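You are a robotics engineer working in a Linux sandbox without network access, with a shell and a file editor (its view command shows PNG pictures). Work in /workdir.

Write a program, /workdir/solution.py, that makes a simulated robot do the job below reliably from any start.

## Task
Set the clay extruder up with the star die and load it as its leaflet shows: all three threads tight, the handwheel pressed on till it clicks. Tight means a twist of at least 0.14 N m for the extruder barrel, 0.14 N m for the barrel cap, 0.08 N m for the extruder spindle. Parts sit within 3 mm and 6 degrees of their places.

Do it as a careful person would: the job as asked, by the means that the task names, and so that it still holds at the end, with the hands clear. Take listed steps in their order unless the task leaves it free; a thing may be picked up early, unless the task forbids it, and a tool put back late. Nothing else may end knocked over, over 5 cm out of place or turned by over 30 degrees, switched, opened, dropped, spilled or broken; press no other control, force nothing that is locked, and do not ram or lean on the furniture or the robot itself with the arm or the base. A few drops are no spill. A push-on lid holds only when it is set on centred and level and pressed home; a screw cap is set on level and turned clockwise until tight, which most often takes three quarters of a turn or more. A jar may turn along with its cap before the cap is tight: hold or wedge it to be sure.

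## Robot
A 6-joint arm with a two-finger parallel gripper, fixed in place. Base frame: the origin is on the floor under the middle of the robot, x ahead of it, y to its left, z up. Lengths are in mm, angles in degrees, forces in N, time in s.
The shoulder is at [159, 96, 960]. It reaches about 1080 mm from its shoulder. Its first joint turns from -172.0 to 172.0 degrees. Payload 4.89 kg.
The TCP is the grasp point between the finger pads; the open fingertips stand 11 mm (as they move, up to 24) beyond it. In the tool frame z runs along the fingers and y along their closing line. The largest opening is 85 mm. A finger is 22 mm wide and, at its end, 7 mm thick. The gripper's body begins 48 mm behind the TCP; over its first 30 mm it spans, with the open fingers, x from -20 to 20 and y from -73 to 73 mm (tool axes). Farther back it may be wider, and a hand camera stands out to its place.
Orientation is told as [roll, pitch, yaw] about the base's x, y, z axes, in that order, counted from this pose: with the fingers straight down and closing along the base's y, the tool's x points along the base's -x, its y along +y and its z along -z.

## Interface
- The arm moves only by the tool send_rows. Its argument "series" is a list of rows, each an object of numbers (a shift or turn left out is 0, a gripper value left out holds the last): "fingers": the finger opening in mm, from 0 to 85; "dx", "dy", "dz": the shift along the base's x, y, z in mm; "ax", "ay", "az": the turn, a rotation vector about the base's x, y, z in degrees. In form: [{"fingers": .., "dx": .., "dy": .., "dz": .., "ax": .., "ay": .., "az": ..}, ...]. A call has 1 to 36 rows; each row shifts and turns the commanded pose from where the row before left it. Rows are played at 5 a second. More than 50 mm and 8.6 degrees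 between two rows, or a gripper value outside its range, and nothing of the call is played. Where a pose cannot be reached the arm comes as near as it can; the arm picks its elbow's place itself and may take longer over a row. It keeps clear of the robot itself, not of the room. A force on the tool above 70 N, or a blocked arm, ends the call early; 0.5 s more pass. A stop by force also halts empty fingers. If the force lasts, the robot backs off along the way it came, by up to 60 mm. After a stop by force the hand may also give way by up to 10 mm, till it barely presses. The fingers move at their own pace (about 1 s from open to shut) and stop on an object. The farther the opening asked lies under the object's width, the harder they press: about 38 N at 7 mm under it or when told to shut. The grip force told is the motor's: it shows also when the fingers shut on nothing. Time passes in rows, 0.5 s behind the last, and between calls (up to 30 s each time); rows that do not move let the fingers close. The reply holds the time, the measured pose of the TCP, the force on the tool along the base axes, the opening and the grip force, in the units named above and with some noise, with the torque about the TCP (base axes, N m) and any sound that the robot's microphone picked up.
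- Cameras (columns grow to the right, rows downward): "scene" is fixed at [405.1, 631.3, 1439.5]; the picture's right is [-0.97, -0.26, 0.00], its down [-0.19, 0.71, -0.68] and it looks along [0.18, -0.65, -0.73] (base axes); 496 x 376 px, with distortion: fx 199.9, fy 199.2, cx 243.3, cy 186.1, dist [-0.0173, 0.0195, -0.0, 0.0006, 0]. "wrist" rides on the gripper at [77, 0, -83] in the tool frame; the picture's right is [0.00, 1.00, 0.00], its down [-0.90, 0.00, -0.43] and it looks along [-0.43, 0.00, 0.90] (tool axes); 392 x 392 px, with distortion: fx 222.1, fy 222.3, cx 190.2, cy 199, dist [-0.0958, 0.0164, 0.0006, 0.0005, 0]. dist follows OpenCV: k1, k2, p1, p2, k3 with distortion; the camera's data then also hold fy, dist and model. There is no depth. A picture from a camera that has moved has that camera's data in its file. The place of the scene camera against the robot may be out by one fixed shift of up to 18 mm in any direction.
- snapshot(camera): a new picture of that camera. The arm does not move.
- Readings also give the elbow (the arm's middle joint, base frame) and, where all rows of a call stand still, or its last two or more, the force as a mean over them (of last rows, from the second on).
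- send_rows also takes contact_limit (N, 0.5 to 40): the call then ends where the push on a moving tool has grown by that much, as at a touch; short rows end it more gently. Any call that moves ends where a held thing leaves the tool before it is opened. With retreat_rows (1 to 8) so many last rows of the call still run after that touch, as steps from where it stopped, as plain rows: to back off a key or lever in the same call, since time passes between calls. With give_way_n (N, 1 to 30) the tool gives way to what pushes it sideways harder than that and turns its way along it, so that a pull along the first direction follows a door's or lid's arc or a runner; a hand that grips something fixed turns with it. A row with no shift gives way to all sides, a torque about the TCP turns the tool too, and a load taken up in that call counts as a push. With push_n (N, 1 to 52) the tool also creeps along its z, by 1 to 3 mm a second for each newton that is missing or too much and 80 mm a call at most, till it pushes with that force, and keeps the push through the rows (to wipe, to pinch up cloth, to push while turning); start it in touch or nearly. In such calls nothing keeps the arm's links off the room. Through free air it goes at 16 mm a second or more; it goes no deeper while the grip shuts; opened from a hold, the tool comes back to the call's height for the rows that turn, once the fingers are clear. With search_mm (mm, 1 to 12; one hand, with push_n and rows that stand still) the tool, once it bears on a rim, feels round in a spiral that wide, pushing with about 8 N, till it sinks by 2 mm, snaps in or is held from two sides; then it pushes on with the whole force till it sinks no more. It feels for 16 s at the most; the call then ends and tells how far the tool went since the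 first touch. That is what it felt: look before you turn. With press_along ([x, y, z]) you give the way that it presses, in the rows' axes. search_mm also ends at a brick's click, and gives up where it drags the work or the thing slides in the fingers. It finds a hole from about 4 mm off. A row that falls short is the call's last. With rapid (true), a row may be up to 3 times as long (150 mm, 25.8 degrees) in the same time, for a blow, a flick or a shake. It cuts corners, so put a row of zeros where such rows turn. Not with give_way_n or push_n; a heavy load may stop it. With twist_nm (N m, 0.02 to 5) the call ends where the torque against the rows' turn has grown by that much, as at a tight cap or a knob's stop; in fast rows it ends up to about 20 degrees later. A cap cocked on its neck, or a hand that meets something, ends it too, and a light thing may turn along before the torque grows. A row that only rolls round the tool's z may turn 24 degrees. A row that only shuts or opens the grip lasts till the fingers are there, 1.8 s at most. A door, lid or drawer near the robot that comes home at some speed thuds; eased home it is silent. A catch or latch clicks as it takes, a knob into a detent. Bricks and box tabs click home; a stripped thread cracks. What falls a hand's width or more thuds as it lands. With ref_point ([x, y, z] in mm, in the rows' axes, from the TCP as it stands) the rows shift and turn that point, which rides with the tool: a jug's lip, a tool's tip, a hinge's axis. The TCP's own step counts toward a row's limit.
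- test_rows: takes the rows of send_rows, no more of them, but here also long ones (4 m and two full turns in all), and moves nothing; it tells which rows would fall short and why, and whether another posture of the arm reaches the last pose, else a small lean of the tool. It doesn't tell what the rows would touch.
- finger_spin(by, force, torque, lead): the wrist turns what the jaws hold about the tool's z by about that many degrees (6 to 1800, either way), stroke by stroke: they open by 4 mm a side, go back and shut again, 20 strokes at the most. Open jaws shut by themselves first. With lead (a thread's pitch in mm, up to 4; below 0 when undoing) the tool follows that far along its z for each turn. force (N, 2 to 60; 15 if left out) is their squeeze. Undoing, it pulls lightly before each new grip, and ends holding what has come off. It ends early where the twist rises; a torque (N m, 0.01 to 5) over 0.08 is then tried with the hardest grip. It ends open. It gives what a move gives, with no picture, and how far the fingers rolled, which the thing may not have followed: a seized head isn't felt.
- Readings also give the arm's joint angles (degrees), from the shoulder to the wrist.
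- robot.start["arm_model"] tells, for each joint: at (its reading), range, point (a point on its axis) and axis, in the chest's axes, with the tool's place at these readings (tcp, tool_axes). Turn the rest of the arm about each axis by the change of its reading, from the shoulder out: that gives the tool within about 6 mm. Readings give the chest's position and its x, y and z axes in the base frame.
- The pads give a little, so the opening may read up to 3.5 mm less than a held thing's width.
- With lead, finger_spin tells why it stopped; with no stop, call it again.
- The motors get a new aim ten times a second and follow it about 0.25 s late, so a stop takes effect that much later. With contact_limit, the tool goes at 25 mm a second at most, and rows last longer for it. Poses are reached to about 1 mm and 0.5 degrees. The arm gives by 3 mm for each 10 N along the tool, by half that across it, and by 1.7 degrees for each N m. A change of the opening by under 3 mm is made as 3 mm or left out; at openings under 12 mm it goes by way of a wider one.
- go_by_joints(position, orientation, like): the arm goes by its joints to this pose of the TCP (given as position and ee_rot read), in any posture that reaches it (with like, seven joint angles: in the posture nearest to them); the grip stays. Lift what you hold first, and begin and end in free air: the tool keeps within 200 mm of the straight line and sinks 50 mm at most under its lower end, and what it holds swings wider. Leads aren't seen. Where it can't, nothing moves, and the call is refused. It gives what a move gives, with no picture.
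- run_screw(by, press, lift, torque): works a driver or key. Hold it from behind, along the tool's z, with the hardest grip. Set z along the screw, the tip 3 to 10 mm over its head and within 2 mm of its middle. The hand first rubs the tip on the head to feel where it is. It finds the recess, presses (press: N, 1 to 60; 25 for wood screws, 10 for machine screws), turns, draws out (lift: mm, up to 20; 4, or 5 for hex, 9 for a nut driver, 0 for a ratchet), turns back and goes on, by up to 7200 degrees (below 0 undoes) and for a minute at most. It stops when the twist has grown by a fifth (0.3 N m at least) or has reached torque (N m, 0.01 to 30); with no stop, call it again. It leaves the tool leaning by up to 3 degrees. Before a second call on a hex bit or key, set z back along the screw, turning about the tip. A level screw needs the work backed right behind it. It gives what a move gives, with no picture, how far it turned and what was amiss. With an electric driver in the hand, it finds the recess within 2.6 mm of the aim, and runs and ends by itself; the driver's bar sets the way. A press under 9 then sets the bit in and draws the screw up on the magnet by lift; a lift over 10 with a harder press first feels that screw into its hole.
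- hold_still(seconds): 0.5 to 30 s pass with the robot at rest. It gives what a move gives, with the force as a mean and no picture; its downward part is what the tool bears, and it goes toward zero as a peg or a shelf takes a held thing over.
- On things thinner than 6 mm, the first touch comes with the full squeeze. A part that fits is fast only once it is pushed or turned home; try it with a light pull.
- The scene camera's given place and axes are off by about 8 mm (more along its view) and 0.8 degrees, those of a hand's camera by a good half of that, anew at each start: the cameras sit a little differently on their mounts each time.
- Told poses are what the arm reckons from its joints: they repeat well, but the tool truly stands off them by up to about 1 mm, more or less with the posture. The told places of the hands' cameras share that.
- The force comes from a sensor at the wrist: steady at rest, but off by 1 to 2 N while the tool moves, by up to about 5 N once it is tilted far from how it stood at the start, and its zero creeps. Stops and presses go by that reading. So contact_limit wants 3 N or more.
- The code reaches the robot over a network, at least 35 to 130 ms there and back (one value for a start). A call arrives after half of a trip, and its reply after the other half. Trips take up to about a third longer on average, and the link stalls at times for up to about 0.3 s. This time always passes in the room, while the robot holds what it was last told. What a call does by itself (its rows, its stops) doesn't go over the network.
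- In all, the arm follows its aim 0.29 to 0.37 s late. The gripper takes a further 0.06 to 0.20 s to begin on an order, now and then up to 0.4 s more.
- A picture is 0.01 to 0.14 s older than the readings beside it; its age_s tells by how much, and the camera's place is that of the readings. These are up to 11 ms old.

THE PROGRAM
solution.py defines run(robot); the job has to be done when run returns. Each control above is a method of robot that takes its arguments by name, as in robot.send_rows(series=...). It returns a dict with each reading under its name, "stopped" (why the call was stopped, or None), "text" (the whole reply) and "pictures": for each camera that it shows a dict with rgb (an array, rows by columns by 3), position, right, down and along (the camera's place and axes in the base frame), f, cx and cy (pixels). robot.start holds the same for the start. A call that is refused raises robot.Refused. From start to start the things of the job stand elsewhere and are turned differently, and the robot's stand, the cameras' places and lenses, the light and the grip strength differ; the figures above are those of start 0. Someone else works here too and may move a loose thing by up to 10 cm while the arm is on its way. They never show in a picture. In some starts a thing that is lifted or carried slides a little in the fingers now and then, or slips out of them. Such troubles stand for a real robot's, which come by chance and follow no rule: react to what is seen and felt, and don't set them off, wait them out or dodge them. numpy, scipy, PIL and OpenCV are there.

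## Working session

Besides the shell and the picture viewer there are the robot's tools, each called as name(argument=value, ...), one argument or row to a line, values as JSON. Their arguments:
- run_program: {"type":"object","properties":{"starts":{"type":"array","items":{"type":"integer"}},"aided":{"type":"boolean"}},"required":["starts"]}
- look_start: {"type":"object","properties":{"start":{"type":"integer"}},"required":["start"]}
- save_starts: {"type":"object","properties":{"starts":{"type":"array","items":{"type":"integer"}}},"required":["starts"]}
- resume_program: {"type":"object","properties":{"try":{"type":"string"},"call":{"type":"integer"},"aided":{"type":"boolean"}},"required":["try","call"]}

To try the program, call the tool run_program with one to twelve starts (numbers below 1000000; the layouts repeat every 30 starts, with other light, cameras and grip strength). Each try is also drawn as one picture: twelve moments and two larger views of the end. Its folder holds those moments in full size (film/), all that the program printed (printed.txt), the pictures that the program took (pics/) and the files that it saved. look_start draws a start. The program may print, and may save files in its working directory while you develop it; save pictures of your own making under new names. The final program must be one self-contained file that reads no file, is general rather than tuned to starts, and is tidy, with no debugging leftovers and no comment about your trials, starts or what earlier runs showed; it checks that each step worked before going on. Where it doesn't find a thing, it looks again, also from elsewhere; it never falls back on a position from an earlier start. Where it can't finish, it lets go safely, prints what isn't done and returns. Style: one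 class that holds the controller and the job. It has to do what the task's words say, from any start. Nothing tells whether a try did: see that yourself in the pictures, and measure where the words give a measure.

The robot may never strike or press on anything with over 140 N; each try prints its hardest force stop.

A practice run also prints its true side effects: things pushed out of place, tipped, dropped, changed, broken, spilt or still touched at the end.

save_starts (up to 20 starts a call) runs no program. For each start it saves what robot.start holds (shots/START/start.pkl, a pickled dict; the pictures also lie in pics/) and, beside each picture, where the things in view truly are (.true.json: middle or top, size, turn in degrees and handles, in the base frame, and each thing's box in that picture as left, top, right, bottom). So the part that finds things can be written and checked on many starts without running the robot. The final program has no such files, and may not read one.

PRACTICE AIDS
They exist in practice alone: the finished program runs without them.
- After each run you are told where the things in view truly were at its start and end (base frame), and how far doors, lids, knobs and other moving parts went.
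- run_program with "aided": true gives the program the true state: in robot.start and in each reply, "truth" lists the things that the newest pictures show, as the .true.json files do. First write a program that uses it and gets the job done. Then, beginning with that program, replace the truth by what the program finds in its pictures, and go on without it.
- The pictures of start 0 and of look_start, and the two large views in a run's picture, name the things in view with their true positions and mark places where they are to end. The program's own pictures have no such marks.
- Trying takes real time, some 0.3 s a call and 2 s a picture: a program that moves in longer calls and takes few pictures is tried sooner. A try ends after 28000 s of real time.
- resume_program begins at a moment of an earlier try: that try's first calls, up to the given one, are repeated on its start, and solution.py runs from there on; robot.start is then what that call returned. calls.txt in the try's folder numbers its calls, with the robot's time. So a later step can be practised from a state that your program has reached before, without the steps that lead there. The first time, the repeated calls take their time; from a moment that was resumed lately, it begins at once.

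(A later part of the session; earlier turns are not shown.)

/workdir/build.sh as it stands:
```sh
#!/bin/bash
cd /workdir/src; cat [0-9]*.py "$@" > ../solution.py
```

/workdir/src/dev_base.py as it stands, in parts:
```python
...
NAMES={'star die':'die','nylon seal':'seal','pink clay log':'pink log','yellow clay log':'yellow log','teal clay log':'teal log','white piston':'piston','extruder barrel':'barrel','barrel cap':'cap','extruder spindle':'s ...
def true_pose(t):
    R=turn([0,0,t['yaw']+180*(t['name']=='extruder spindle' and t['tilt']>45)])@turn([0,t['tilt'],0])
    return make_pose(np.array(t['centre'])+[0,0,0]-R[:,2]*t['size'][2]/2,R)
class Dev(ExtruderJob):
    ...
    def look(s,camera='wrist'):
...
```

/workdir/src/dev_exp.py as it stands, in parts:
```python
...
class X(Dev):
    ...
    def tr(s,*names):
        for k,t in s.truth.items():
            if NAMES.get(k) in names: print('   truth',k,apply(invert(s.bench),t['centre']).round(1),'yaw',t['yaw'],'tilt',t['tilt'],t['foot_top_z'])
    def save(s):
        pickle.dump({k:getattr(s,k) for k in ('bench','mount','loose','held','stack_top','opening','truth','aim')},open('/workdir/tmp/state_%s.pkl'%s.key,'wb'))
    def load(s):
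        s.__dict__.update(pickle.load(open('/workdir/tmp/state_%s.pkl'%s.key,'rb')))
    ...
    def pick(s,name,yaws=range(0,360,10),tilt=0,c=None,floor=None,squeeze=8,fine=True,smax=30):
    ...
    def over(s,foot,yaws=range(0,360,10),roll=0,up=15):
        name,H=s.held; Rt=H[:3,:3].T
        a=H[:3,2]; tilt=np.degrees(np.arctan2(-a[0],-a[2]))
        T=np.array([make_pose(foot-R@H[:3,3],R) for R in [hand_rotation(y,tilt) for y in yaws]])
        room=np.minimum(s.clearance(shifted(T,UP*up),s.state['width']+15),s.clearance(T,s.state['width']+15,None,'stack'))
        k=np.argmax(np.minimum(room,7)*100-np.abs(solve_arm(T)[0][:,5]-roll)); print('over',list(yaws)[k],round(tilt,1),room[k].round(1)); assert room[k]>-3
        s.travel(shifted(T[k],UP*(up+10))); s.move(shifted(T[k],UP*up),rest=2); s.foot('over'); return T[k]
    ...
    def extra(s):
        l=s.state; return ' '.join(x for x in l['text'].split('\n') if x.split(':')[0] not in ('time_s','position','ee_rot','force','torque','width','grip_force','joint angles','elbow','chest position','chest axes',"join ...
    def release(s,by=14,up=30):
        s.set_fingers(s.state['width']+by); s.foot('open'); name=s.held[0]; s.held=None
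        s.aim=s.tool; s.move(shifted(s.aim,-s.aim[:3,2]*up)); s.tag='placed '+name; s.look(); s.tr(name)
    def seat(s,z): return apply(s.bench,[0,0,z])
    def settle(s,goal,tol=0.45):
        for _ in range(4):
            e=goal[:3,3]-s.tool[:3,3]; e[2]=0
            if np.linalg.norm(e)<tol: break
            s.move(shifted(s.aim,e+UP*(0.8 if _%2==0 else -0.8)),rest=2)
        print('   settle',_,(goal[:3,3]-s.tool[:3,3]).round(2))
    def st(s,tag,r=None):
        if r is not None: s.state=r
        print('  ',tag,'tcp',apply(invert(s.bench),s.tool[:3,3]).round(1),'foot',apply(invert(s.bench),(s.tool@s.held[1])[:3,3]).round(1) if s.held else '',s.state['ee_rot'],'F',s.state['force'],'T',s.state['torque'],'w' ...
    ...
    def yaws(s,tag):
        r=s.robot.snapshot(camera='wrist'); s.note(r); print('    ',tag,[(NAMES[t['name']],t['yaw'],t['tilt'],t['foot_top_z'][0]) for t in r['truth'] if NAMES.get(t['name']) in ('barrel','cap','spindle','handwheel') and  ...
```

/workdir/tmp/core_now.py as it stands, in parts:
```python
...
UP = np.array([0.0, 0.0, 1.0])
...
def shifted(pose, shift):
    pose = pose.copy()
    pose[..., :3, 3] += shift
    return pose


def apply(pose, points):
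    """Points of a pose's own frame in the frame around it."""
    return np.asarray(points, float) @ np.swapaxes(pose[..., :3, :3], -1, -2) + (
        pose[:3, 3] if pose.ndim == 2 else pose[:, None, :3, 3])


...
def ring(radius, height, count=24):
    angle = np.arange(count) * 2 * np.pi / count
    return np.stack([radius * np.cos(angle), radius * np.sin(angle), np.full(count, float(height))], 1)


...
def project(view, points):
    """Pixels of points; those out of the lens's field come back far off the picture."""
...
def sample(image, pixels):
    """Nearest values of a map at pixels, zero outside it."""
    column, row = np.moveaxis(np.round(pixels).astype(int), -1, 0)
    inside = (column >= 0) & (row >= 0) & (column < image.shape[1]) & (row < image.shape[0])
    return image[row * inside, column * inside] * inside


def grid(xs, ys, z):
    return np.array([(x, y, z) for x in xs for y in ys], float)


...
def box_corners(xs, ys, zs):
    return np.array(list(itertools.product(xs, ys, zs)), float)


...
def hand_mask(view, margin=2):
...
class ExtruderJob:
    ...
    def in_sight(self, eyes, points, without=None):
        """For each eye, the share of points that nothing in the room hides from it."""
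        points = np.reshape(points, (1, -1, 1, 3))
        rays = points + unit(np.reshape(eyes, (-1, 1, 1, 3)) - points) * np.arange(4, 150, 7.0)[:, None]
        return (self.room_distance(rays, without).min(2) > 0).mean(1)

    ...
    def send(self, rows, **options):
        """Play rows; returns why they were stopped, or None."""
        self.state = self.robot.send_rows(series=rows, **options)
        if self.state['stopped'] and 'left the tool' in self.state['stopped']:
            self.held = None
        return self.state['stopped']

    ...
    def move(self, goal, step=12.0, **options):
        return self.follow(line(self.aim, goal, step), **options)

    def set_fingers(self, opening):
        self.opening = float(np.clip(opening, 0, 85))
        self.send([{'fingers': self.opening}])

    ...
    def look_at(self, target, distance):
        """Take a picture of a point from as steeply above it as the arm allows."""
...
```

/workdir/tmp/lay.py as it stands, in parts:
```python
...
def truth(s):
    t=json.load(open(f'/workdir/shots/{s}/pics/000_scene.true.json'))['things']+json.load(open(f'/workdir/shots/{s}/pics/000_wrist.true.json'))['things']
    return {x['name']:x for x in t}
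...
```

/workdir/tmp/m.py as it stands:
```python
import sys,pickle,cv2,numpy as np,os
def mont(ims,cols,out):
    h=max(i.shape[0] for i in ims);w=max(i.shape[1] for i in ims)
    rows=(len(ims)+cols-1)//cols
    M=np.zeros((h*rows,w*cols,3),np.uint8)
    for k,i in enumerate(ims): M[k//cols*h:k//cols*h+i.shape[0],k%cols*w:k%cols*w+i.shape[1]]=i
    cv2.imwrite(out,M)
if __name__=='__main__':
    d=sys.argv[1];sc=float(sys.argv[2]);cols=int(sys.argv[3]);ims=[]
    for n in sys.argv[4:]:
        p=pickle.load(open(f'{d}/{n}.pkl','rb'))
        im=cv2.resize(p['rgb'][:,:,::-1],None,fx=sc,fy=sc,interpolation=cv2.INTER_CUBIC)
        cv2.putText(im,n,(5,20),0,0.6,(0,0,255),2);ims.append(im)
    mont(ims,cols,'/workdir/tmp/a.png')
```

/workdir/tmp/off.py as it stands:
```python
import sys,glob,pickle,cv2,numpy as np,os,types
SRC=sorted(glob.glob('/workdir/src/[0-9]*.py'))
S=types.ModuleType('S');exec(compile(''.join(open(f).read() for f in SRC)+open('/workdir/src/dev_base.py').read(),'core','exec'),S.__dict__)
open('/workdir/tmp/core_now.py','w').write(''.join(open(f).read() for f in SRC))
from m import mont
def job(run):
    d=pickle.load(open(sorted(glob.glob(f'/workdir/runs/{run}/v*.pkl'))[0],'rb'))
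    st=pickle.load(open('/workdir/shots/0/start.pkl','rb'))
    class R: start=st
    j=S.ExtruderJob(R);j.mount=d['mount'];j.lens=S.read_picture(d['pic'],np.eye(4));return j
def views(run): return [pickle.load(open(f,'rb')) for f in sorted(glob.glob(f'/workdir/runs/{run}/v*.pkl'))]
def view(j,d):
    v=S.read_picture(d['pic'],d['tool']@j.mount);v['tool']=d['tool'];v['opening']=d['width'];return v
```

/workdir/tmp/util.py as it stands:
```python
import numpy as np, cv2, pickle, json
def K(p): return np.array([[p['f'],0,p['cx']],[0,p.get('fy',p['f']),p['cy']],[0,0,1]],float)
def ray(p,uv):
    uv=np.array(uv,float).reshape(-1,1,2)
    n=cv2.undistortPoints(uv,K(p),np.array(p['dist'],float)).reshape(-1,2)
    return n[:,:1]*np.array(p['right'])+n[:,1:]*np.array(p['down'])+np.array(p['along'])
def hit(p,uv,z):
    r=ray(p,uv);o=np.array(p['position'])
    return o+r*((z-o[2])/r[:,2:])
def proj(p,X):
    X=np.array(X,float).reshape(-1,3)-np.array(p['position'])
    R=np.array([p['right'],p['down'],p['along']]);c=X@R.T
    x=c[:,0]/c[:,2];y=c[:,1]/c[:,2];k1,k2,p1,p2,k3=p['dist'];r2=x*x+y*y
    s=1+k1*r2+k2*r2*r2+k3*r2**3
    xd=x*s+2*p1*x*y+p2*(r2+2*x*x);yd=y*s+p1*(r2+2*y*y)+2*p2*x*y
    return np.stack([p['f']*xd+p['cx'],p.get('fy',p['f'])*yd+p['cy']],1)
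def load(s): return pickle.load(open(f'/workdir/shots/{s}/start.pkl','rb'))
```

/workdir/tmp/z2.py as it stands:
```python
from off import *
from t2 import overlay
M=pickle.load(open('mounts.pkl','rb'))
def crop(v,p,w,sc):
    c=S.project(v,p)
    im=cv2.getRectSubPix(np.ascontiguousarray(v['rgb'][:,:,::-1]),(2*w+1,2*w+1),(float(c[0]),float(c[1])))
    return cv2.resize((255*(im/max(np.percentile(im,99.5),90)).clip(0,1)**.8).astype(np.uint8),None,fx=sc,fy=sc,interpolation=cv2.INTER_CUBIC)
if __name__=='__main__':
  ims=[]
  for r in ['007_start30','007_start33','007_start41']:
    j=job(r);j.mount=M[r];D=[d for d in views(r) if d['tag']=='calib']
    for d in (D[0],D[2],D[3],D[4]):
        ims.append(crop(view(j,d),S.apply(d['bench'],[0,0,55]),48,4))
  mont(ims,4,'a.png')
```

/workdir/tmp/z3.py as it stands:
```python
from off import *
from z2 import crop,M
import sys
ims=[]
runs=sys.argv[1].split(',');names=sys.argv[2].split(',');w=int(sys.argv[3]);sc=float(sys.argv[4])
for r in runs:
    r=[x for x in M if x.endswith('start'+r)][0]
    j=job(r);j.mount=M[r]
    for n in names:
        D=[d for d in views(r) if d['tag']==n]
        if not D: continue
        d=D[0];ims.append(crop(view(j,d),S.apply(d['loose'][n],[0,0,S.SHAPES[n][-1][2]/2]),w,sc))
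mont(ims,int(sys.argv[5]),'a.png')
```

resume_program(
  try="019_start30",
  call=343,
  aided=true,
)

```text
start 30: the program ran to its end; ended at 815 s after 42 calls; force stops 0; side effects: press spindle is still touched; picture: runs/020_start30/film.png
truly, at the start (base frame, mm): star die middle [530.0, 135.0, 746.0], turned 60.0 degrees; nylon seal middle [760.0, 329.0, 744.0], turned 124.0 degrees; pink clay log middle [687.0, 229.0, 748.0], turned 117.0 degrees; yellow clay log middle [626.0, 260.0, 748.0], turned -90.0 degrees; teal clay log middle [731.0, 199.0, 748.0], turned -142.0 degrees; white piston middle [962.0, 121.0, 747.0], turned -86.0 degrees; extruder barrel middle [818.0, 141.0, 760.0], turned -94.0 degrees; barrel cap middle [558.0, 240.0, 750.0], turned 177.0 degrees; extruder spindle middle [619.0, 60.0, 753.0], turned 103.0 degrees; red handwheel middle [909.0, 75.0, 750.0], turned 156.0 degrees; green lid middle [405.0, 234.0, 746.0], turned -45.0 degrees; red lid middle [354.0, 286.0, 746.0], turned -45.0 degrees; hair die middle [663.0, 359.0, 746.0], turned -45.0 degrees; ribbon die middle [747.0, 274.0, 746.0], turned -45.0 degrees; clay tub strip middle [355.0, 390.0, 755.0], turned -45.0 degrees; purple lid middle [302.0, 337.0, 746.0], turned -45.0 degrees
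truly, at the end (base frame, mm): nylon seal middle [698.0, 133.0, 807.0], turned 170.0 degrees; pink clay log middle [698.0, 133.0, 819.0], turned 59.0 degrees; yellow clay log middle [697.0, 132.0, 835.0], turned -116.0 degrees; teal clay log middle [698.0, 132.0, 851.0], turned -166.0 degrees; extruder barrel middle [698.0, 132.0, 835.0], turned -179.0 degrees; barrel cap middle [698.0, 132.0, 880.0], turned 167.0 degrees; extruder spindle middle [698.0, 132.0, 913.0], turned 47.0 degrees; red handwheel middle [909.0, 75.0, 750.0], turned 156.0 degrees; spindle block middle [811.0, 33.0, 758.0], turned -45.0 degrees; ribbon die middle [747.0, 274.0, 746.0], turned -45.0 degrees; hair die middle [663.0, 359.0, 746.0], turned -45.0 degrees; extruder leaflet middle [955.0, 344.0, 873.0], turned -46.0 degrees; green lid middle [405.0, 234.0, 746.0], turned -45.0 degrees; wooden tray middle [546.0, 447.0, 752.0], turned -45.0 degrees; red lid middle [354.0, 286.0, 746.0], turned -45.0 degrees
   open foot [  0.36  -0.49 132.4 ] F [1.4, 0.0, -1.7] T [-0.02, 0.19, 0.01] w 62.0 mean force: [1.31, -0.17, -1.53]
   truth barrel cap [ -0.2   0.  140. ] yaw 167.0 tilt 0 [870.0, 890.0]
  option 103 45 14.4
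  option -77 -45 14.4
   grip tcp [  12.4 -116.9   27.2] foot  [0.1, -45.0, 102.9] F [0.8, -0.3, -2.7] T [0.33, 0.09, -0.02] w 25.5 g 39.0 t 757.4 mean force: [0.27, -0.17, -2.85]
   truth extruder spindle [  -4.4 -106.    63. ] yaw 13.0 tilt 90 [789.0, 816.0]
   lifted tcp [  12.3 -117.1   77. ] foot [-31.6 -89.8  62.8] [0.2, -45.0, 102.9] F [0.1, -0.1, -4.1] T [0.33, 0.08, -0.05] w 25.5 g 38.8 t 759.7 
over 50 -45.0 28.0
   over foot [150.54  10.35  43.46] F [1.8, -0.3, -2.5] T [-0.16, 0.21, -0.11] w 25.5 mean force: [1.69, -0.61, -2.15]
   settle 2 [ 0.36 -0.26 -5.63]
   truth extruder spindle [149.   10.6  75. ] yaw 49.0 tilt 1 [784.0, 847.0]
   down tcp [148.7  23.8  61.1] foot [150.1   9.6   9.4] [-0.2, 45.1, 49.8] F [1.6, -0.3, -1.0] T [-0.11, 0.18, -0.09] w 25.5 g 38.8 t 779.3 stopped in row 32: the force on the tool changed by as much as was asked; the commanded pose now lies on the row's line, as far along as the tool got
   truth extruder spindle [149.7   9.9  42. ] yaw 49.0 tilt 0 [750.0, 813.0]
   open foot [150.11   9.57   9.36] F [1.5, -0.5, -1.4] T [-0.11, 0.17, -0.1] w 41.5 mean force: [1.54, -0.51, -1.3]
   truth extruder spindle [149.7   9.9  34. ] yaw 48.0 tilt 0 [743.0, 806.0]
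pick spindle 0 8.8
   grip t 796.0 p [810.9, 33.1, 807.8] e [0.0, -0.3, 0.0] F [1.7, -0.4, -0.7] T [0.08, 0.22, 0.01] w 25.2 g 38.1 stop None | mean force: [1.74, -0.62, -0.48]
  held [ 0.24  0.   65.3 ]
   truth extruder spindle [149.   10.6  69. ] yaw 48.0 tilt 1 [778.0, 841.0]
over 0 0.3 46.5
   over foot [ -0.44   0.02 156.2 ] F [0.9, 0.2, -2.0] T [-0.05, 0.13, 0.02] w 25.2 mean force: [1.08, 0.1, -2.14]
   settle 3 [ 0.39  0.16 -6.4 ]
   down tcp [ -0.6  -0.2 206.9] foot [ -0.4  -0.1 141.6] [0.0, -0.4, 0.0] F [0.8, -0.6, -0.3] T [0.11, 0.08, 0.01] w 25.2 g 38.1 t 814.7 stopped in row 16: the force on the tool changed by as much as was asked; the commanded pose now lies on the row's line, as far along as the tool got
   truth extruder spindle [ -0.2   0.  173. ] yaw 47.0 tilt 0 [882.0, 944.0]
```

```bash
cd /workdir/src; cat > exp.py <<'E'
def run(robot):
    j=X(robot); j.key='i'; j.load(); j.aim=j.tool; j.yaws('start')
    j.send([{'az':a} for a in [-8]*8+[0,0]],push_n=5); j.st('twist'); j.yaws('fwd')
    for k in range(4):
        r=robot.finger_spin(by=900,force=30,torque=0.12,lead=1.5); j.st('spin',r); j.yaws('spin')
        if 'rose' in r['text']: break
    j.aim=j.tool; j.set_fingers(15); j.st('grip')
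    for k in range(20):
        s=j.send([{'az':-2}]+[{}]*2); print(j.state['ee_rot'][2],j.state['torque'][2],j.extra()[32:],end='; ')
        if k%5==4: j.yaws('')
    j.release(20,50); j.stack_top=205; j.key='j'; j.save()
    t=j.truth['red handwheel']['yaw']
    j.pick('handwheel',yaws=[t+60*k for k in range(6)],squeeze=12)
    T=j.over(j.seat(201),up=6); j.settle(T); j.look(); j.key='k'; j.save()
    j.move(shifted(j.aim,-UP*25),1,contact_limit=4); j.st('down'); j.look(); j.tr('handwheel')
E
../build.sh dev_base.py dev_exp.py exp.py; tail -1 ../runs/020_start30/calls.txt
```

```text
385 814.8 s snapshot
```

resume_program(
  try="020_start30",
  call=385,
  aided=true,
)

```text
start 30: the program ran to its end; ended at 1059 s after 51 calls; force stops 0; side effects: press wheel is still touched; picture: runs/021_start30/film.png
truly, at the start (base frame, mm): star die middle [530.0, 135.0, 746.0], turned 60.0 degrees; nylon seal middle [760.0, 329.0, 744.0], turned 124.0 degrees; pink clay log middle [687.0, 229.0, 748.0], turned 117.0 degrees; yellow clay log middle [626.0, 260.0, 748.0], turned -90.0 degrees; teal clay log middle [731.0, 199.0, 748.0], turned -142.0 degrees; white piston middle [962.0, 121.0, 747.0], turned -86.0 degrees; extruder barrel middle [818.0, 141.0, 760.0], turned -94.0 degrees; barrel cap middle [558.0, 240.0, 750.0], turned 177.0 degrees; extruder spindle middle [619.0, 60.0, 753.0], turned 103.0 degrees; red handwheel middle [909.0, 75.0, 750.0], turned 156.0 degrees; green lid middle [405.0, 234.0, 746.0], turned -45.0 degrees; red lid middle [354.0, 286.0, 746.0], turned -45.0 degrees; hair die middle [663.0, 359.0, 746.0], turned -45.0 degrees; ribbon die middle [747.0, 274.0, 746.0], turned -45.0 degrees; clay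 tub strip middle [355.0, 390.0, 755.0], turned -45.0 degrees; purple lid middle [302.0, 337.0, 746.0], turned -45.0 degrees
truly, at the end (base frame, mm): nylon seal middle [698.0, 133.0, 807.0], turned 170.0 degrees; pink clay log middle [698.0, 133.0, 819.0], turned 59.0 degrees; yellow clay log middle [697.0, 132.0, 835.0], turned -116.0 degrees; teal clay log middle [698.0, 132.0, 851.0], turned -166.0 degrees; extruder barrel middle [698.0, 132.0, 835.0], turned -179.0 degrees; barrel cap middle [698.0, 132.0, 880.0], turned 167.0 degrees; extruder spindle middle [698.0, 132.0, 906.0], turned 48.0 degrees; red handwheel middle [698.0, 132.0, 940.0], turned 60.0 degrees; spindle block middle [811.0, 33.0, 758.0], turned -45.0 degrees; ribbon die middle [747.0, 274.0, 746.0], turned -45.0 degrees; hair die middle [663.0, 359.0, 746.0], turned -45.0 degrees; extruder leaflet middle [955.0, 344.0, 873.0], turned -46.0 degrees; green lid middle [405.0, 234.0, 746.0], turned -45.0 degrees; wooden tray middle [546.0, 447.0, 752.0], turned -45.0 degrees; red lid middle [354.0, 286.0, 746.0], turned -45.0 degrees
n [('barrel', -179.0, 0, 790.0), ('cap', 167.0, 0, 870.0), ('spindle', 162.0, 0, 879.0)]
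   spin tcp [ -0.4   0.4 202.1] foot [ -0.2  -0.8 136.8] [-0.9, -0.7, -64.0] F [1.9, -0.5, -1.2] T [0.05, 0.29, 0.01] w 38.0 g 0.0 t 955.4 mean force: [2.01, -0.57, -1.2] fingers rolled: 900.0 strokes: 7
     spin [('barrel', -179.0, 0, 790.0), ('cap', 167.0, 0, 870.0), ('spindle', -19.0, 0, 876.0)]
   spin tcp [ -0.    0.5 201.6] foot [  0.1  -1.1 136.3] [-1.1, 0.6, -2.6] F [1.1, -0.2, -0.5] T [0.01, 0.15, -0.02] w 37.5 g 0.0 t 994.9 mean force: [1.12, 0.04, -0.75] fingers rolled: 277.0 strokes: 5 stopped: the twist at the wrist rose to the torque asked for
     spin [('barrel', -179.0, 0, 790.0), ('cap', 167.0, 0, 870.0), ('spindle', 57.0, 0, 875.0)]
   grip tcp [ -0.    0.5 201.7] foot [  0.2  -1.  136.4] [-1.1, 0.5, -2.6] F [1.3, 0.0, -0.6] T [-0.04, 0.18, -0.01] w 26.0 g 39.1 t 996.6 mean force: [1.1, -0.05, -0.6]
-4.2 0.14 ; -6.2 0.14 ; -8.2 0.13 ; -10.2 0.14 ; -11.9 0.26 ;       [('barrel', -179.0, 0, 790.0), ('cap', 166.0, 0, 870.0), ('spindle', 47.0, 0, 875.0)]
-13.8 0.37 ; -15.8 0.33 ; -17.8 0.29 ; -19.9 0.24 ; -22.2 0.21 ;       [('barrel', -179.0, 0, 790.0), ('cap', 166.0, 0, 870.0), ('spindle', 47.0, 0, 875.0)]
-24.0 0.16 ; -26.1 0.25 ; -27.7 0.35 ; -29.6 0.45 ; -31.3 0.56 ;       [('barrel', -179.0, 0, 790.0), ('cap', 166.0, 0, 870.0), ('spindle', 47.0, 0, 875.0)]
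-33.5 0.55 ; -35.5 0.48 ; -37.5 0.47 ; -39.9 0.44 ; -41.8 0.42 ;       [('barrel', -179.0, 0, 790.0), ('cap', 166.0, 0, 870.0), ('spindle', 47.0, 0, 875.0)]
   open foot [ -1.12  -0.85 136.32] F [1.3, -0.3, -1.1] T [0.03, 0.18, 0.01] w 45.5 mean force: [1.24, -0.32, -1.28]
   truth extruder spindle [ -0.2   0.  166. ] yaw 48.0 tilt 0 [875.0, 937.0]
pick handwheel 456.0 15.7
  fit [ 0.02 -0.57]
   grip t 1044.0 p [908.5, 74.3, 771.2] e [-0.1, -0.1, 95.7] F [1.5, -1.1, -0.5] T [0.14, 0.21, 0.01] w 48.0 g 38.8 stop None | mean force: [1.93, -1.33, -0.56]
  held [-0.02  0.03 31.2 ]
over 0 0.1 14.9
   over foot [  0.05  -0.06 207.2 ] F [1.6, -0.9, -1.3] T [0.12, 0.22, 0.01] w 48.0 mean force: [1.78, -0.89, -1.23]
   settle 0 [ 0.12  0.13 -6.2 ]
   down tcp [  0.1  -0.2 220.8] foot [  0.2  -0.  189.6] [0.2, -0.3, -0.2] F [1.4, -0.1, -0.4] T [0.0, 0.18, 0.01] w 48.0 g 38.1 t 1058.6 stopped in row 21: the force on the tool changed by as much as was asked; the commanded pose now lies on the row's line, as far along as the tool got
   truth red handwheel [ -0.2   0.  200. ] yaw 60.0 tilt 0 [929.0, 951.0]
```

```bash
cd /workdir/src; cat > exp.py <<'E'
def run(robot):
    j=X(robot); j.key='k'; j.load(); j.aim=j.tool; j.yaws('start')
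    for f in (5,10,15,20,25,30,40):
        j.send([{}]*8,push_n=f); j.st('push %d'%f)
        if 'click' in j.state['text']: break
    j.yaws('pressed'); j.aim=j.tool
    j.send([{}]*8,push_n=1); j.st('relax'); j.aim=j.tool
    for k in range(3):
        j.move(shifted(j.aim,UP*1),rest=3); j.st('pull')
    j.yaws('pulled')
    j.move(shifted(j.aim,-UP*3),rest=3)
    j.release(20,60)
    j.look_at(j.seat(150),250)
E
../build.sh dev_base.py dev_exp.py exp.py; tail -1 ../runs/021_start30/calls.txt
```

```text
436 1058.7 s snapshot
```

resume_program(
  try="021_start30",
  call=436,
  aided=true,
)

```text
start 30: the program ran to its end; ended at 1091 s after 20 calls; force stops 0; side effects: none; picture: runs/022_start30/film.png
truly, at the start (base frame, mm): star die middle [530.0, 135.0, 746.0], turned 60.0 degrees; nylon seal middle [760.0, 329.0, 744.0], turned 124.0 degrees; pink clay log middle [687.0, 229.0, 748.0], turned 117.0 degrees; yellow clay log middle [626.0, 260.0, 748.0], turned -90.0 degrees; teal clay log middle [731.0, 199.0, 748.0], turned -142.0 degrees; white piston middle [962.0, 121.0, 747.0], turned -86.0 degrees; extruder barrel middle [818.0, 141.0, 760.0], turned -94.0 degrees; barrel cap middle [558.0, 240.0, 750.0], turned 177.0 degrees; extruder spindle middle [619.0, 60.0, 753.0], turned 103.0 degrees; red handwheel middle [909.0, 75.0, 750.0], turned 156.0 degrees; green lid middle [405.0, 234.0, 746.0], turned -45.0 degrees; red lid middle [354.0, 286.0, 746.0], turned -45.0 degrees; hair die middle [663.0, 359.0, 746.0], turned -45.0 degrees; ribbon die middle [747.0, 274.0, 746.0], turned -45.0 degrees; clay tub strip middle [355.0, 390.0, 755.0], turned -45.0 degrees; purple lid middle [302.0, 337.0, 746.0], turned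 -45.0 degrees
truly, at the end (base frame, mm): yellow clay log middle [697.0, 132.0, 835.0], turned -116.0 degrees; teal clay log middle [698.0, 132.0, 851.0], turned -166.0 degrees; extruder barrel middle [698.0, 132.0, 835.0], turned -179.0 degrees; barrel cap middle [698.0, 132.0, 880.0], turned 167.0 degrees; extruder spindle middle [698.0, 132.0, 906.0], turned 48.0 degrees; red handwheel middle [698.0, 132.0, 939.0], turned 60.0 degrees; spindle block middle [811.0, 33.0, 758.0], turned -45.0 degrees; ribbon die middle [747.0, 274.0, 746.0], turned -45.0 degrees; extruder leaflet middle [955.0, 344.0, 873.0], turned -46.0 degrees; hair die middle [663.0, 359.0, 746.0], turned -45.0 degrees
     start [('barrel', -179.0, 0, 790.0), ('cap', 167.0, 0, 870.0), ('spindle', 48.0, 0, 875.0), ('handwheel', 60.0, 0, 929.0)]
   push 5 tcp [  0.5  -0.  220.4] foot [  0.5   0.2 189.2] [0.2, -0.3, -0.2] F [1.1, 0.1, 5.3] T [-0.04, 0.29, 0.0] w 48.0 g 38.5 t 1061.3 mean force: [0.93, -0.03, 4.6]
   push 10 tcp [  0.4   0.3 220.4] foot [  0.5   0.5 189.2] [0.1, -0.4, -0.2] F [0.5, 0.1, 9.4] T [-0.04, 0.28, 0.0] w 48.0 g 39.2 t 1063.7 mean force: [1.06, -0.41, 9.01]
   push 15 tcp [  0.4  -0.1 220.3] foot [  0.5   0.2 189.1] [0.2, -0.5, -0.2] F [1.3, 0.3, 14.8] T [0.0, 0.26, 0.02] w 48.0 g 39.0 t 1066.1 mean force: [1.13, 0.23, 14.13]
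   push 20 tcp [  0.3   0.4 220.1] foot [  0.5   0.7 188.9] [0.1, -0.6, -0.2] F [0.3, -0.7, 19.2] T [-0.05, 0.29, 0.02] w 48.0 g 38.7 t 1068.6 mean force: [0.39, -0.52, 18.82]
   push 25 tcp [  0.4   0.3 219.9] foot [  0.7   0.8 188.7] [0.2, -0.9, -0.2] F [0.0, 0.2, 24.5] T [0.04, 0.13, 0.01] w 48.0 g 38.7 t 1070.9 mean force: [0.29, 0.14, 23.96]
   push 30 tcp [  0.3   0.2 218.9] foot [  0.6   0.8 187.7] [0.3, -1.1, -0.1] F [-1.1, 0.1, 28.8] T [0.12, 0.08, 0.03] w 48.0 g 38.9 t 1073.3 mean force: [-1.08, -0.29, 28.21] heard: snap
   push 40 tcp [  0.3   0.  204.8] foot [  0.6   0.6 173.6] [0.3, -1.1, -0.1] F [-0.8, -0.2, 30.7] T [0.17, 0.2, 0.03] w 47.5 g 38.9 t 1075.7 mean force: [-0.79, 0.09, 30.73]
     pressed [('barrel', -179.0, 0, 790.0), ('cap', 167.0, 0, 870.0), ('spindle', 48.0, 0, 874.0), ('handwheel', 60.0, 0, 928.0)]
   relax tcp [  0.    0.1 205. ] foot [  0.4   0.6 173.8] [0.1, -1.0, -0.2] F [3.9, -2.2, 1.2] T [0.11, -0.16, 0.04] w 47.5 g 38.8 t 1078.2 mean force: [3.25, -1.26, 5.09]
   pull tcp [  0.3  -0.1 205. ] foot [  0.5   0.4 173.8] [0.2, -0.9, -0.1] F [3.9, 1.1, -1.1] T [0.15, -0.11, 0.02] w 47.5 g 38.8 t 1079.8 mean force: [3.57, 0.85, -1.12]
   pull tcp [ -0.   0. 205.] foot [  0.3   0.5 173.8] [0.1, -0.9, -0.1] F [4.5, -1.5, -3.2] T [0.1, -0.16, 0.04] w 47.5 g 38.7 t 1081.4 mean force: [4.44, -1.08, -2.93]
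   pull tcp [  0.2  -0.2 205. ] foot [  0.5   0.2 173.8] [0.1, -0.8, -0.1] F [4.6, 1.0, -5.2] T [0.11, -0.14, 0.04] w 47.5 g 39.0 t 1083.0 mean force: [4.63, 0.8, -5.01]
     pulled [('barrel', -179.0, 0, 790.0), ('cap', 167.0, 0, 870.0), ('spindle', 48.0, 0, 875.0), ('handwheel', 60.0, 0, 928.0)]
   open foot [  0.16   0.18 172.  ] F [1.9, -0.3, -0.9] T [0.02, 0.27, 0.0] w 68.5 mean force: [2.22, -0.44, -0.26]
   truth red handwheel [ -0.2   0.  199. ] yaw 60.0 tilt 0 [928.0, 949.0]
```

View /workdir/runs/022_start30/film.png

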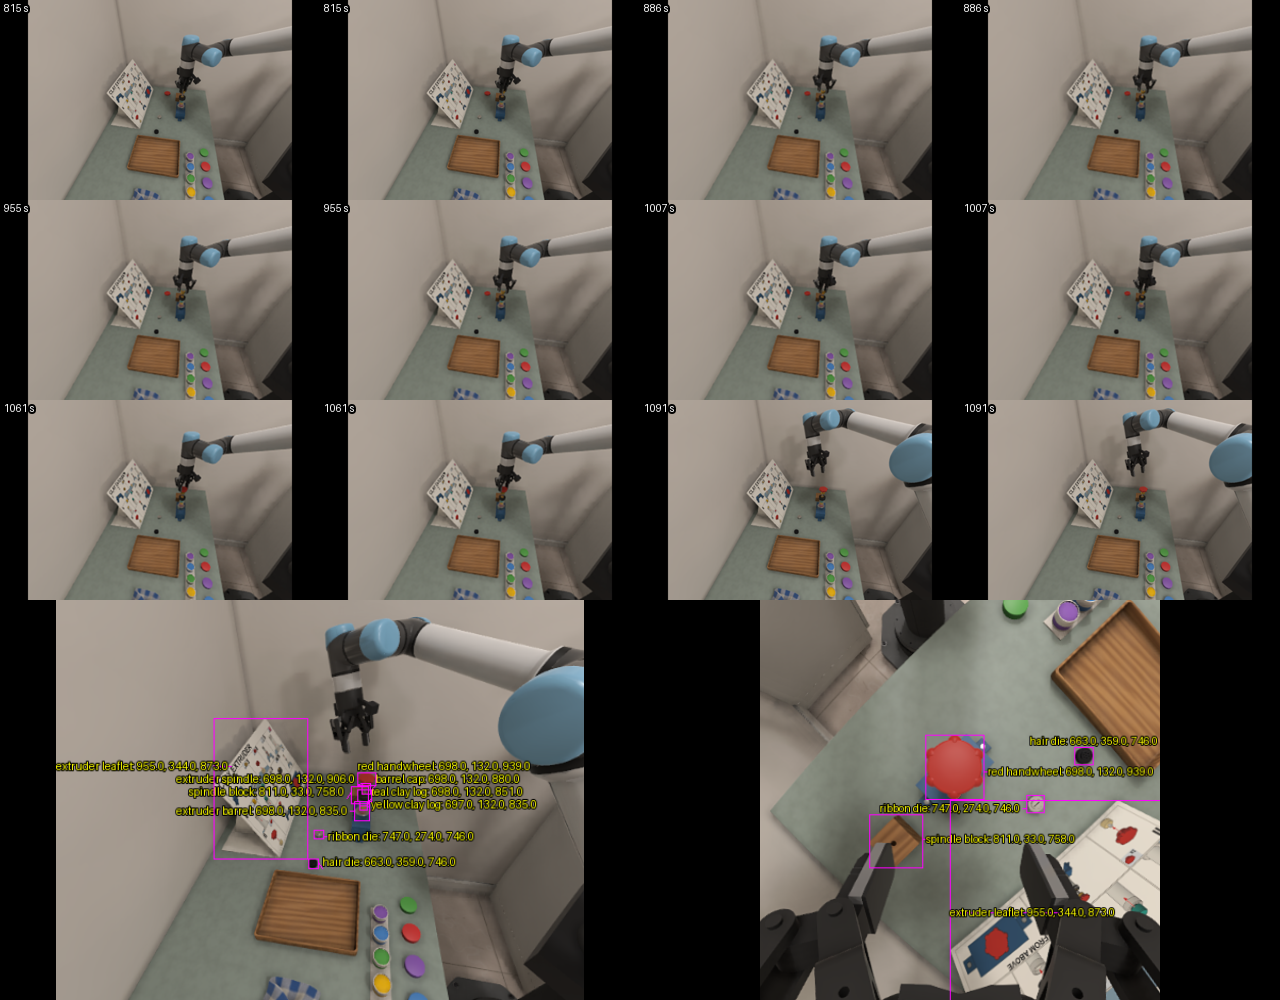

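```bash
cd /workdir/tmp; cat > cs.py <<'E'
from off import *
np.set_printoptions(suppress=True,linewidth=200,precision=2)
M=pickle.load(open('mounts.pkl','rb'))
PT={'die':S.ring(11,10,12),'seal':S.ring(12,9,12),'pink log':S.ring(6,16,8),'yellow log':S.ring(6,16,8),'teal log':S.ring(6,16,8),'piston':S.ring(6,14,8),'cap':S.ring(15,15,12),'handwheel':S.ring(14,21,12),'ribbon die':S.ring(11,10,12),'hair die':S.ring(11,10,12)}
PT={k:(k,v) for k,v in PT.items()}
PT.update({'capnut':('cap',S.ring(6.7,20,10)),'knob':('spindle',S.ring(4,46.5,8)),'rod':('spindle',np.array([[0,0,z] for z in (4,8,22,26,30,34)])),'nut':('barrel',S.ring(10,10,10)),'tube':('barrel',np.vstack([S.ring(8,z,6) for z in (40,50,60)])),'topring':('barrel',S.ring(4,86,8))})
ST={};
for r in M:
    j=job(r);j.mount=M[r];V=views(r);b=V[-1]['bench'];tab=[]
    for d in V:
        v=view(j,d);hid=S.hand_mask(v,4)
        px=S.project(v,S.apply(b,S.grid(range(-220,280,6),range(-190,200,6),0)));ok=S.sample(~hid,px)>0
        if ok.sum()<200: continue
        F=np.dstack([v['red'],v['blue'],v['light']])
        get=lambda px:np.array([S.sample(F[...,k],px) for k in range(3)]).T
        t=np.median(get(px[ok]),0);tab.append(t)
        def add(k,pts):
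            px=S.project(v,pts)
            if (S.sample(~hid,px)>0).all() and j.in_sight(v['pose'][:3,3],pts[:3]+[0,0,15]).min()>.9: ST.setdefault(k,[]).append(np.median(get(px),0)-t)
        j.bench=b;j.loose={}
        for k,(n,pts) in PT.items():
            T=[x for x in d['truth'] if S.NAMES.get(x['name'])==n]
            if T: add(k,S.apply(S.true_pose(T[0]),pts))
        add('stand',S.apply(b,S.grid((-40,-30,30,40),(-15,15),51)));add('block',S.apply(b,S.grid((135,165),(-5,25),37)));add('seat',S.apply(b,S.ring(13,54,10)))
        for p in ([-200,-170,0],[270,-170,0],[270,180,0],[-200,60,0],[0,-170,0],[80,180,0]): add('table',S.apply(b,S.ring(8,0,10)+p))
    tab=np.array(tab);print(r,np.median(tab,0),tab.std(0))
for k,a in ST.items():
    a=np.array(a);print('%-11s'%k,len(a),*[np.percentile(a[:,i],[2,15,50,85,98]) for i in range(3)])
E
python3 cs.py
```

```text
006_start1 [ 0.01 -0.15  4.4 ] [0.   0.   0.08]
006_start4 [-0.02 -0.06  4.58] [0.01 0.01 0.13]
007_start30 [-0.   -0.12  4.67] [0.   0.   0.08]
007_start32 [ 0.04 -0.14  4.7 ] [0.   0.   0.11]
007_start33 [-0.05 -0.06  4.67] [0.  0.  0.1]
007_start35 [-0.05 -0.06  4.61] [0.   0.   0.09]
007_start38 [ 0.01 -0.14  4.52] [0.   0.   0.07]
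007_start39 [-0.04 -0.1   4.68] [0.   0.   0.11]
007_start41 [-0.02 -0.11  4.69] [0.   0.   0.07]
007_start46 [ 0.03 -0.12  4.65] [0.  0.  0.1]
007_start48 [-0.02 -0.11  4.68] [0.   0.   0.11]
007_start49 [-0.01 -0.11  4.81] [0.   0.01 0.11]
007_start50 [ 0.03 -0.13  4.59] [0.   0.   0.09]
007_start53 [-0.02 -0.07  4.71] [0.   0.   0.11]
die         140 [0.1  0.23 0.28 0.32 0.34] [-0.85 -0.78 -0.69 -0.59 -0.41] [-0.41 -0.22  0.03  0.33  0.54]
seal        107 [0.65 0.79 0.96 1.09 1.19] [-0.11 -0.07 -0.05 -0.02 -0.  ] [-0.87 -0.62 -0.43 -0.28 -0.11]
pink log    163 [0.47 0.53 0.57 0.61 0.63] [0.21 0.23 0.25 0.26 0.27] [-0.16  0.06  0.26  0.44  0.54]
yellow log  151 [0.11 0.27 0.3  0.34 0.36] [-2.24 -1.98 -1.57 -1.21  0.02] [-0.56 -0.43 -0.12  0.05  0.16]
teal log    165 [-0.95 -0.92 -0.85 -0.74 -0.59] [-0.03 -0.02 -0.    0.01  0.02] [-0.56 -0.35 -0.12  0.02  0.18]
piston      115 [0.07 0.08 0.09 0.1  0.11] [-0.01  0.    0.02  0.03  0.03] [0.01 0.32 0.52 0.64 0.71]
cap         109 [0.06 0.07 0.09 0.11 0.12] [-0.01  0.01  0.03  0.06  0.07] [-1.25 -1.14 -0.98 -0.69 -0.49]
handwheel   122 [0.93 1.03 1.11 1.15 1.19] [-0.1  -0.08 -0.06 -0.03 -0.  ] [-0.66 -0.52 -0.34 -0.17 -0.05]
ribbon die  142 [0.04 0.08 0.09 0.1  0.11] [-0.01 -0.    0.01  0.02  0.06] [0.08 0.16 0.24 0.35 0.98]
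hair die    78 [0.02 0.04 0.05 0.07 0.09] [0.01 0.03 0.07 0.1  0.12] [-1.65 -1.39 -1.22 -0.89 -0.67]
capnut      117 [0.1  0.24 0.28 0.3  0.31] [-0.75 -0.7  -0.6  -0.49 -0.32] [-0.61 -0.31 -0.1   0.13  0.42]
knob        137 [0.18 0.26 0.28 0.3  0.32] [-0.97 -0.82 -0.77 -0.69 -0.59] [-0.84 -0.61 -0.12  0.12  0.42]
rod         133 [0.03 0.05 0.07 0.09 0.12] [-0.04  0.01  0.03  0.05  0.08] [-0.58 -0.43 -0.28 -0.11  0.06]
stand       155 [-0.33 -0.31 -0.28 -0.24 -0.18] [0.29 0.32 0.33 0.35 0.37] [-0.58 -0.48 -0.37 -0.11 -0.01]
block       94 [0.37 0.4  0.41 0.42 0.42] [-0.41 -0.38 -0.37 -0.35 -0.31] [-0.56 -0.41 -0.32 -0.22 -0.11]
seat        176 [0.03 0.07 0.1  0.11 0.12] [-0.01 -0.01  0.    0.05  0.08] [-0.29 -0.09  0.06  0.45  0.71]
table       498 [-0.01 -0.01 -0.    0.01  0.09] [-0.03 -0.01 -0.    0.01  0.02] [-0.35 -0.09  0.08  0.22  0.38]
nut         105 [0.02 0.06 0.09 0.1  0.11] [-0.02 -0.01  0.01  0.04  0.07] [-0.21 -0.05  0.19  0.4   0.68]
tube        125 [-0.17  0.03  0.05  0.07  0.08] [0.   0.01 0.02 0.03 0.29] [-0.14  0.01  0.11  0.21  0.42]
topring     124 [-0.05  0.04  0.08  0.1   0.11] [-0.02 -0.01  0.01  0.03  0.13] [-0.32 -0.15  0.15  0.31  0.57]
```

```bash
cd /workdir/tmp; python3 z3.py 1,4,30,32,33,35,38,39,41,46,48,49,50,53 "barrel" 85 1.5 7; cp a.png b.png; python3 z3.py 1,4,30,32,33,35,38,39,41,46,48,49,50,53 "spindle" 64 2 7; python3 -c "
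import cv2,numpy as np
a=cv2.imread('a.png');b=cv2.imread('b.png');w=min(a.shape[1],b.shape[1]);cv2.imwrite('a.png',np.vstack([b[:,:w],a[:,:w]]))"
```

```text
(no output)
```

View /workdir/tmp/a.png

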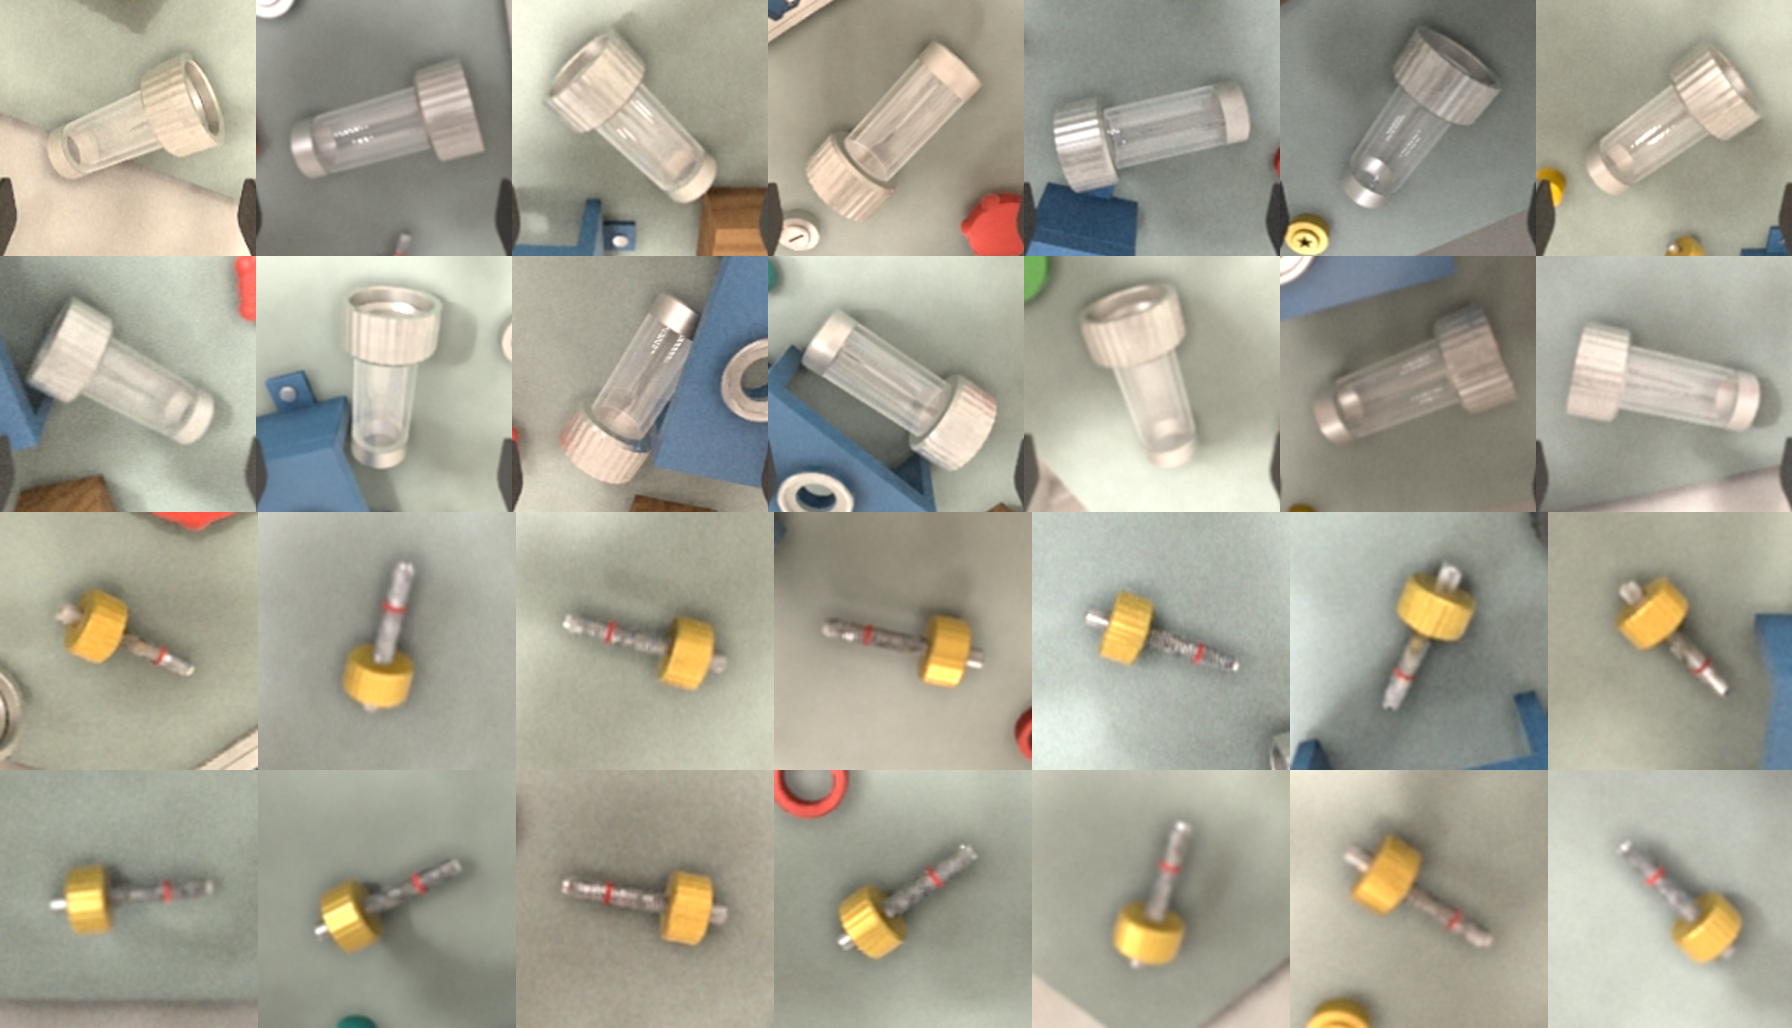

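```bash
cd /workdir/tmp; cat > wf.py <<'E'
from off import *
import itertools
M=pickle.load(open('mounts.pkl','rb'))
B=[(-53,53,-30,30,41,50),(-53,-45,-30,30,0,41),(45,53,-30,30,0,41),(-77,-53,-11,11,0,5),(53,77,-11,11,0,5),(120,180,-20,40,0,37)]
def wire(v,b,B,c,w,sc):
    c=S.project(v,S.apply(b,c)).round()
    im=cv2.getRectSubPix(np.ascontiguousarray(v['rgb'][:,:,::-1]),(2*w+1,2*w+1),(float(c[0]),float(c[1])))
    im=cv2.resize((255*(im/max(np.percentile(im,99.5),90)).clip(0,1)**.6).astype(np.uint8),None,fx=sc,fy=sc,interpolation=cv2.INTER_CUBIC)
    for x in B:
        C=S.box_corners(x[:2],x[2:4],x[4:])
        for p,q in itertools.combinations(C,2):
            if (p!=q).sum()==1:
                for u in (S.project(v,S.apply(b,np.linspace(p,q,max(2,int(np.linalg.norm(p-q)/2.5)))))-c+w+.5)*sc-.5: cv2.circle(im,(int(round(u[0])),int(round(u[1]))),0,(0,255,255),-1)
    return im
if __name__=='__main__':
  ims=[]
  for r,i in (('007_start30',21),('007_start48',21),('007_start46',21),('007_start30',8),('007_start41',21),('007_start30',2)):
    j=job(r);j.mount=M[r];d=views(r)[i-1];ims.append(wire(view(j,d),d['bench'],B,[15,0,25],87,3))
  mont(ims,3,'a.png')
E
python3 wf.py; cat lay.py | head -30
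```

```text
from util import *
from scipy.spatial.transform import Rotation as Rot
import itertools
FIX={'spindle block':(150,0),'hair die':(-185,125),'ribbon die':(-65,125),'green lid':(-279,-145),'red lid':(-352,-145),'wooden tray':(-330,105)}
def truth(s):
    t=json.load(open(f'/workdir/shots/{s}/pics/000_scene.true.json'))['things']+json.load(open(f'/workdir/shots/{s}/pics/000_wrist.true.json'))['things']
    return {x['name']:x for x in t}
def rz(a):
    c,s=np.cos(np.radians(a)),np.sin(np.radians(a));return np.array([[c,-s],[s,c]])
def ortho(p,z,x0=-100,x1=1200,y0=-900,y1=900,r=3):
    X,Y=np.meshgrid(np.arange(x0,x1,r),np.arange(y0,y1,r))
    P=np.stack([X.ravel(),Y.ravel(),np.full(X.size,z)],1)
    uv=proj(p,P).astype(np.float32)
    uv[(P-p['position'])@p['along']<100]=-1
    return cv2.remap(p['rgb'],uv[:,0].reshape(X.shape),uv[:,1].reshape(X.shape),cv2.INTER_LINEAR),X,Y
def frame(s):
    D=truth(s)
    for k in FIX:
        if k in D:
            a=D[k]['yaw'];return np.array(D[k]['centre'][:2])-rz(a)@FIX[k],a
    return None
if __name__=='__main__':
    for s in range(30):
        f=frame(s)
        if f is not None: print(s,f[0].round(),f[1],(rz(-f[1])@(f[0]-[60,0])).round())
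        else:
            p=load(s)['pictures']['scene'];im,X,Y=ortho(p,800);im=im.astype(float)
            m=((im[...,2]>1.5*im[...,0])&(im[...,2]>im[...,1]*1.25)&(im[...,2]>40)).astype(np.uint8)
            n,l,st,c=cv2.connectedComponentsWithStats(m)
            print(s,'?',[(int(X[0,0]+3*c[i,0]),int(Y[0,0]+3*c[i,1]),int(st[i,4]*9)) for i in range(1,n) if st[i,4]*9>4000])
```

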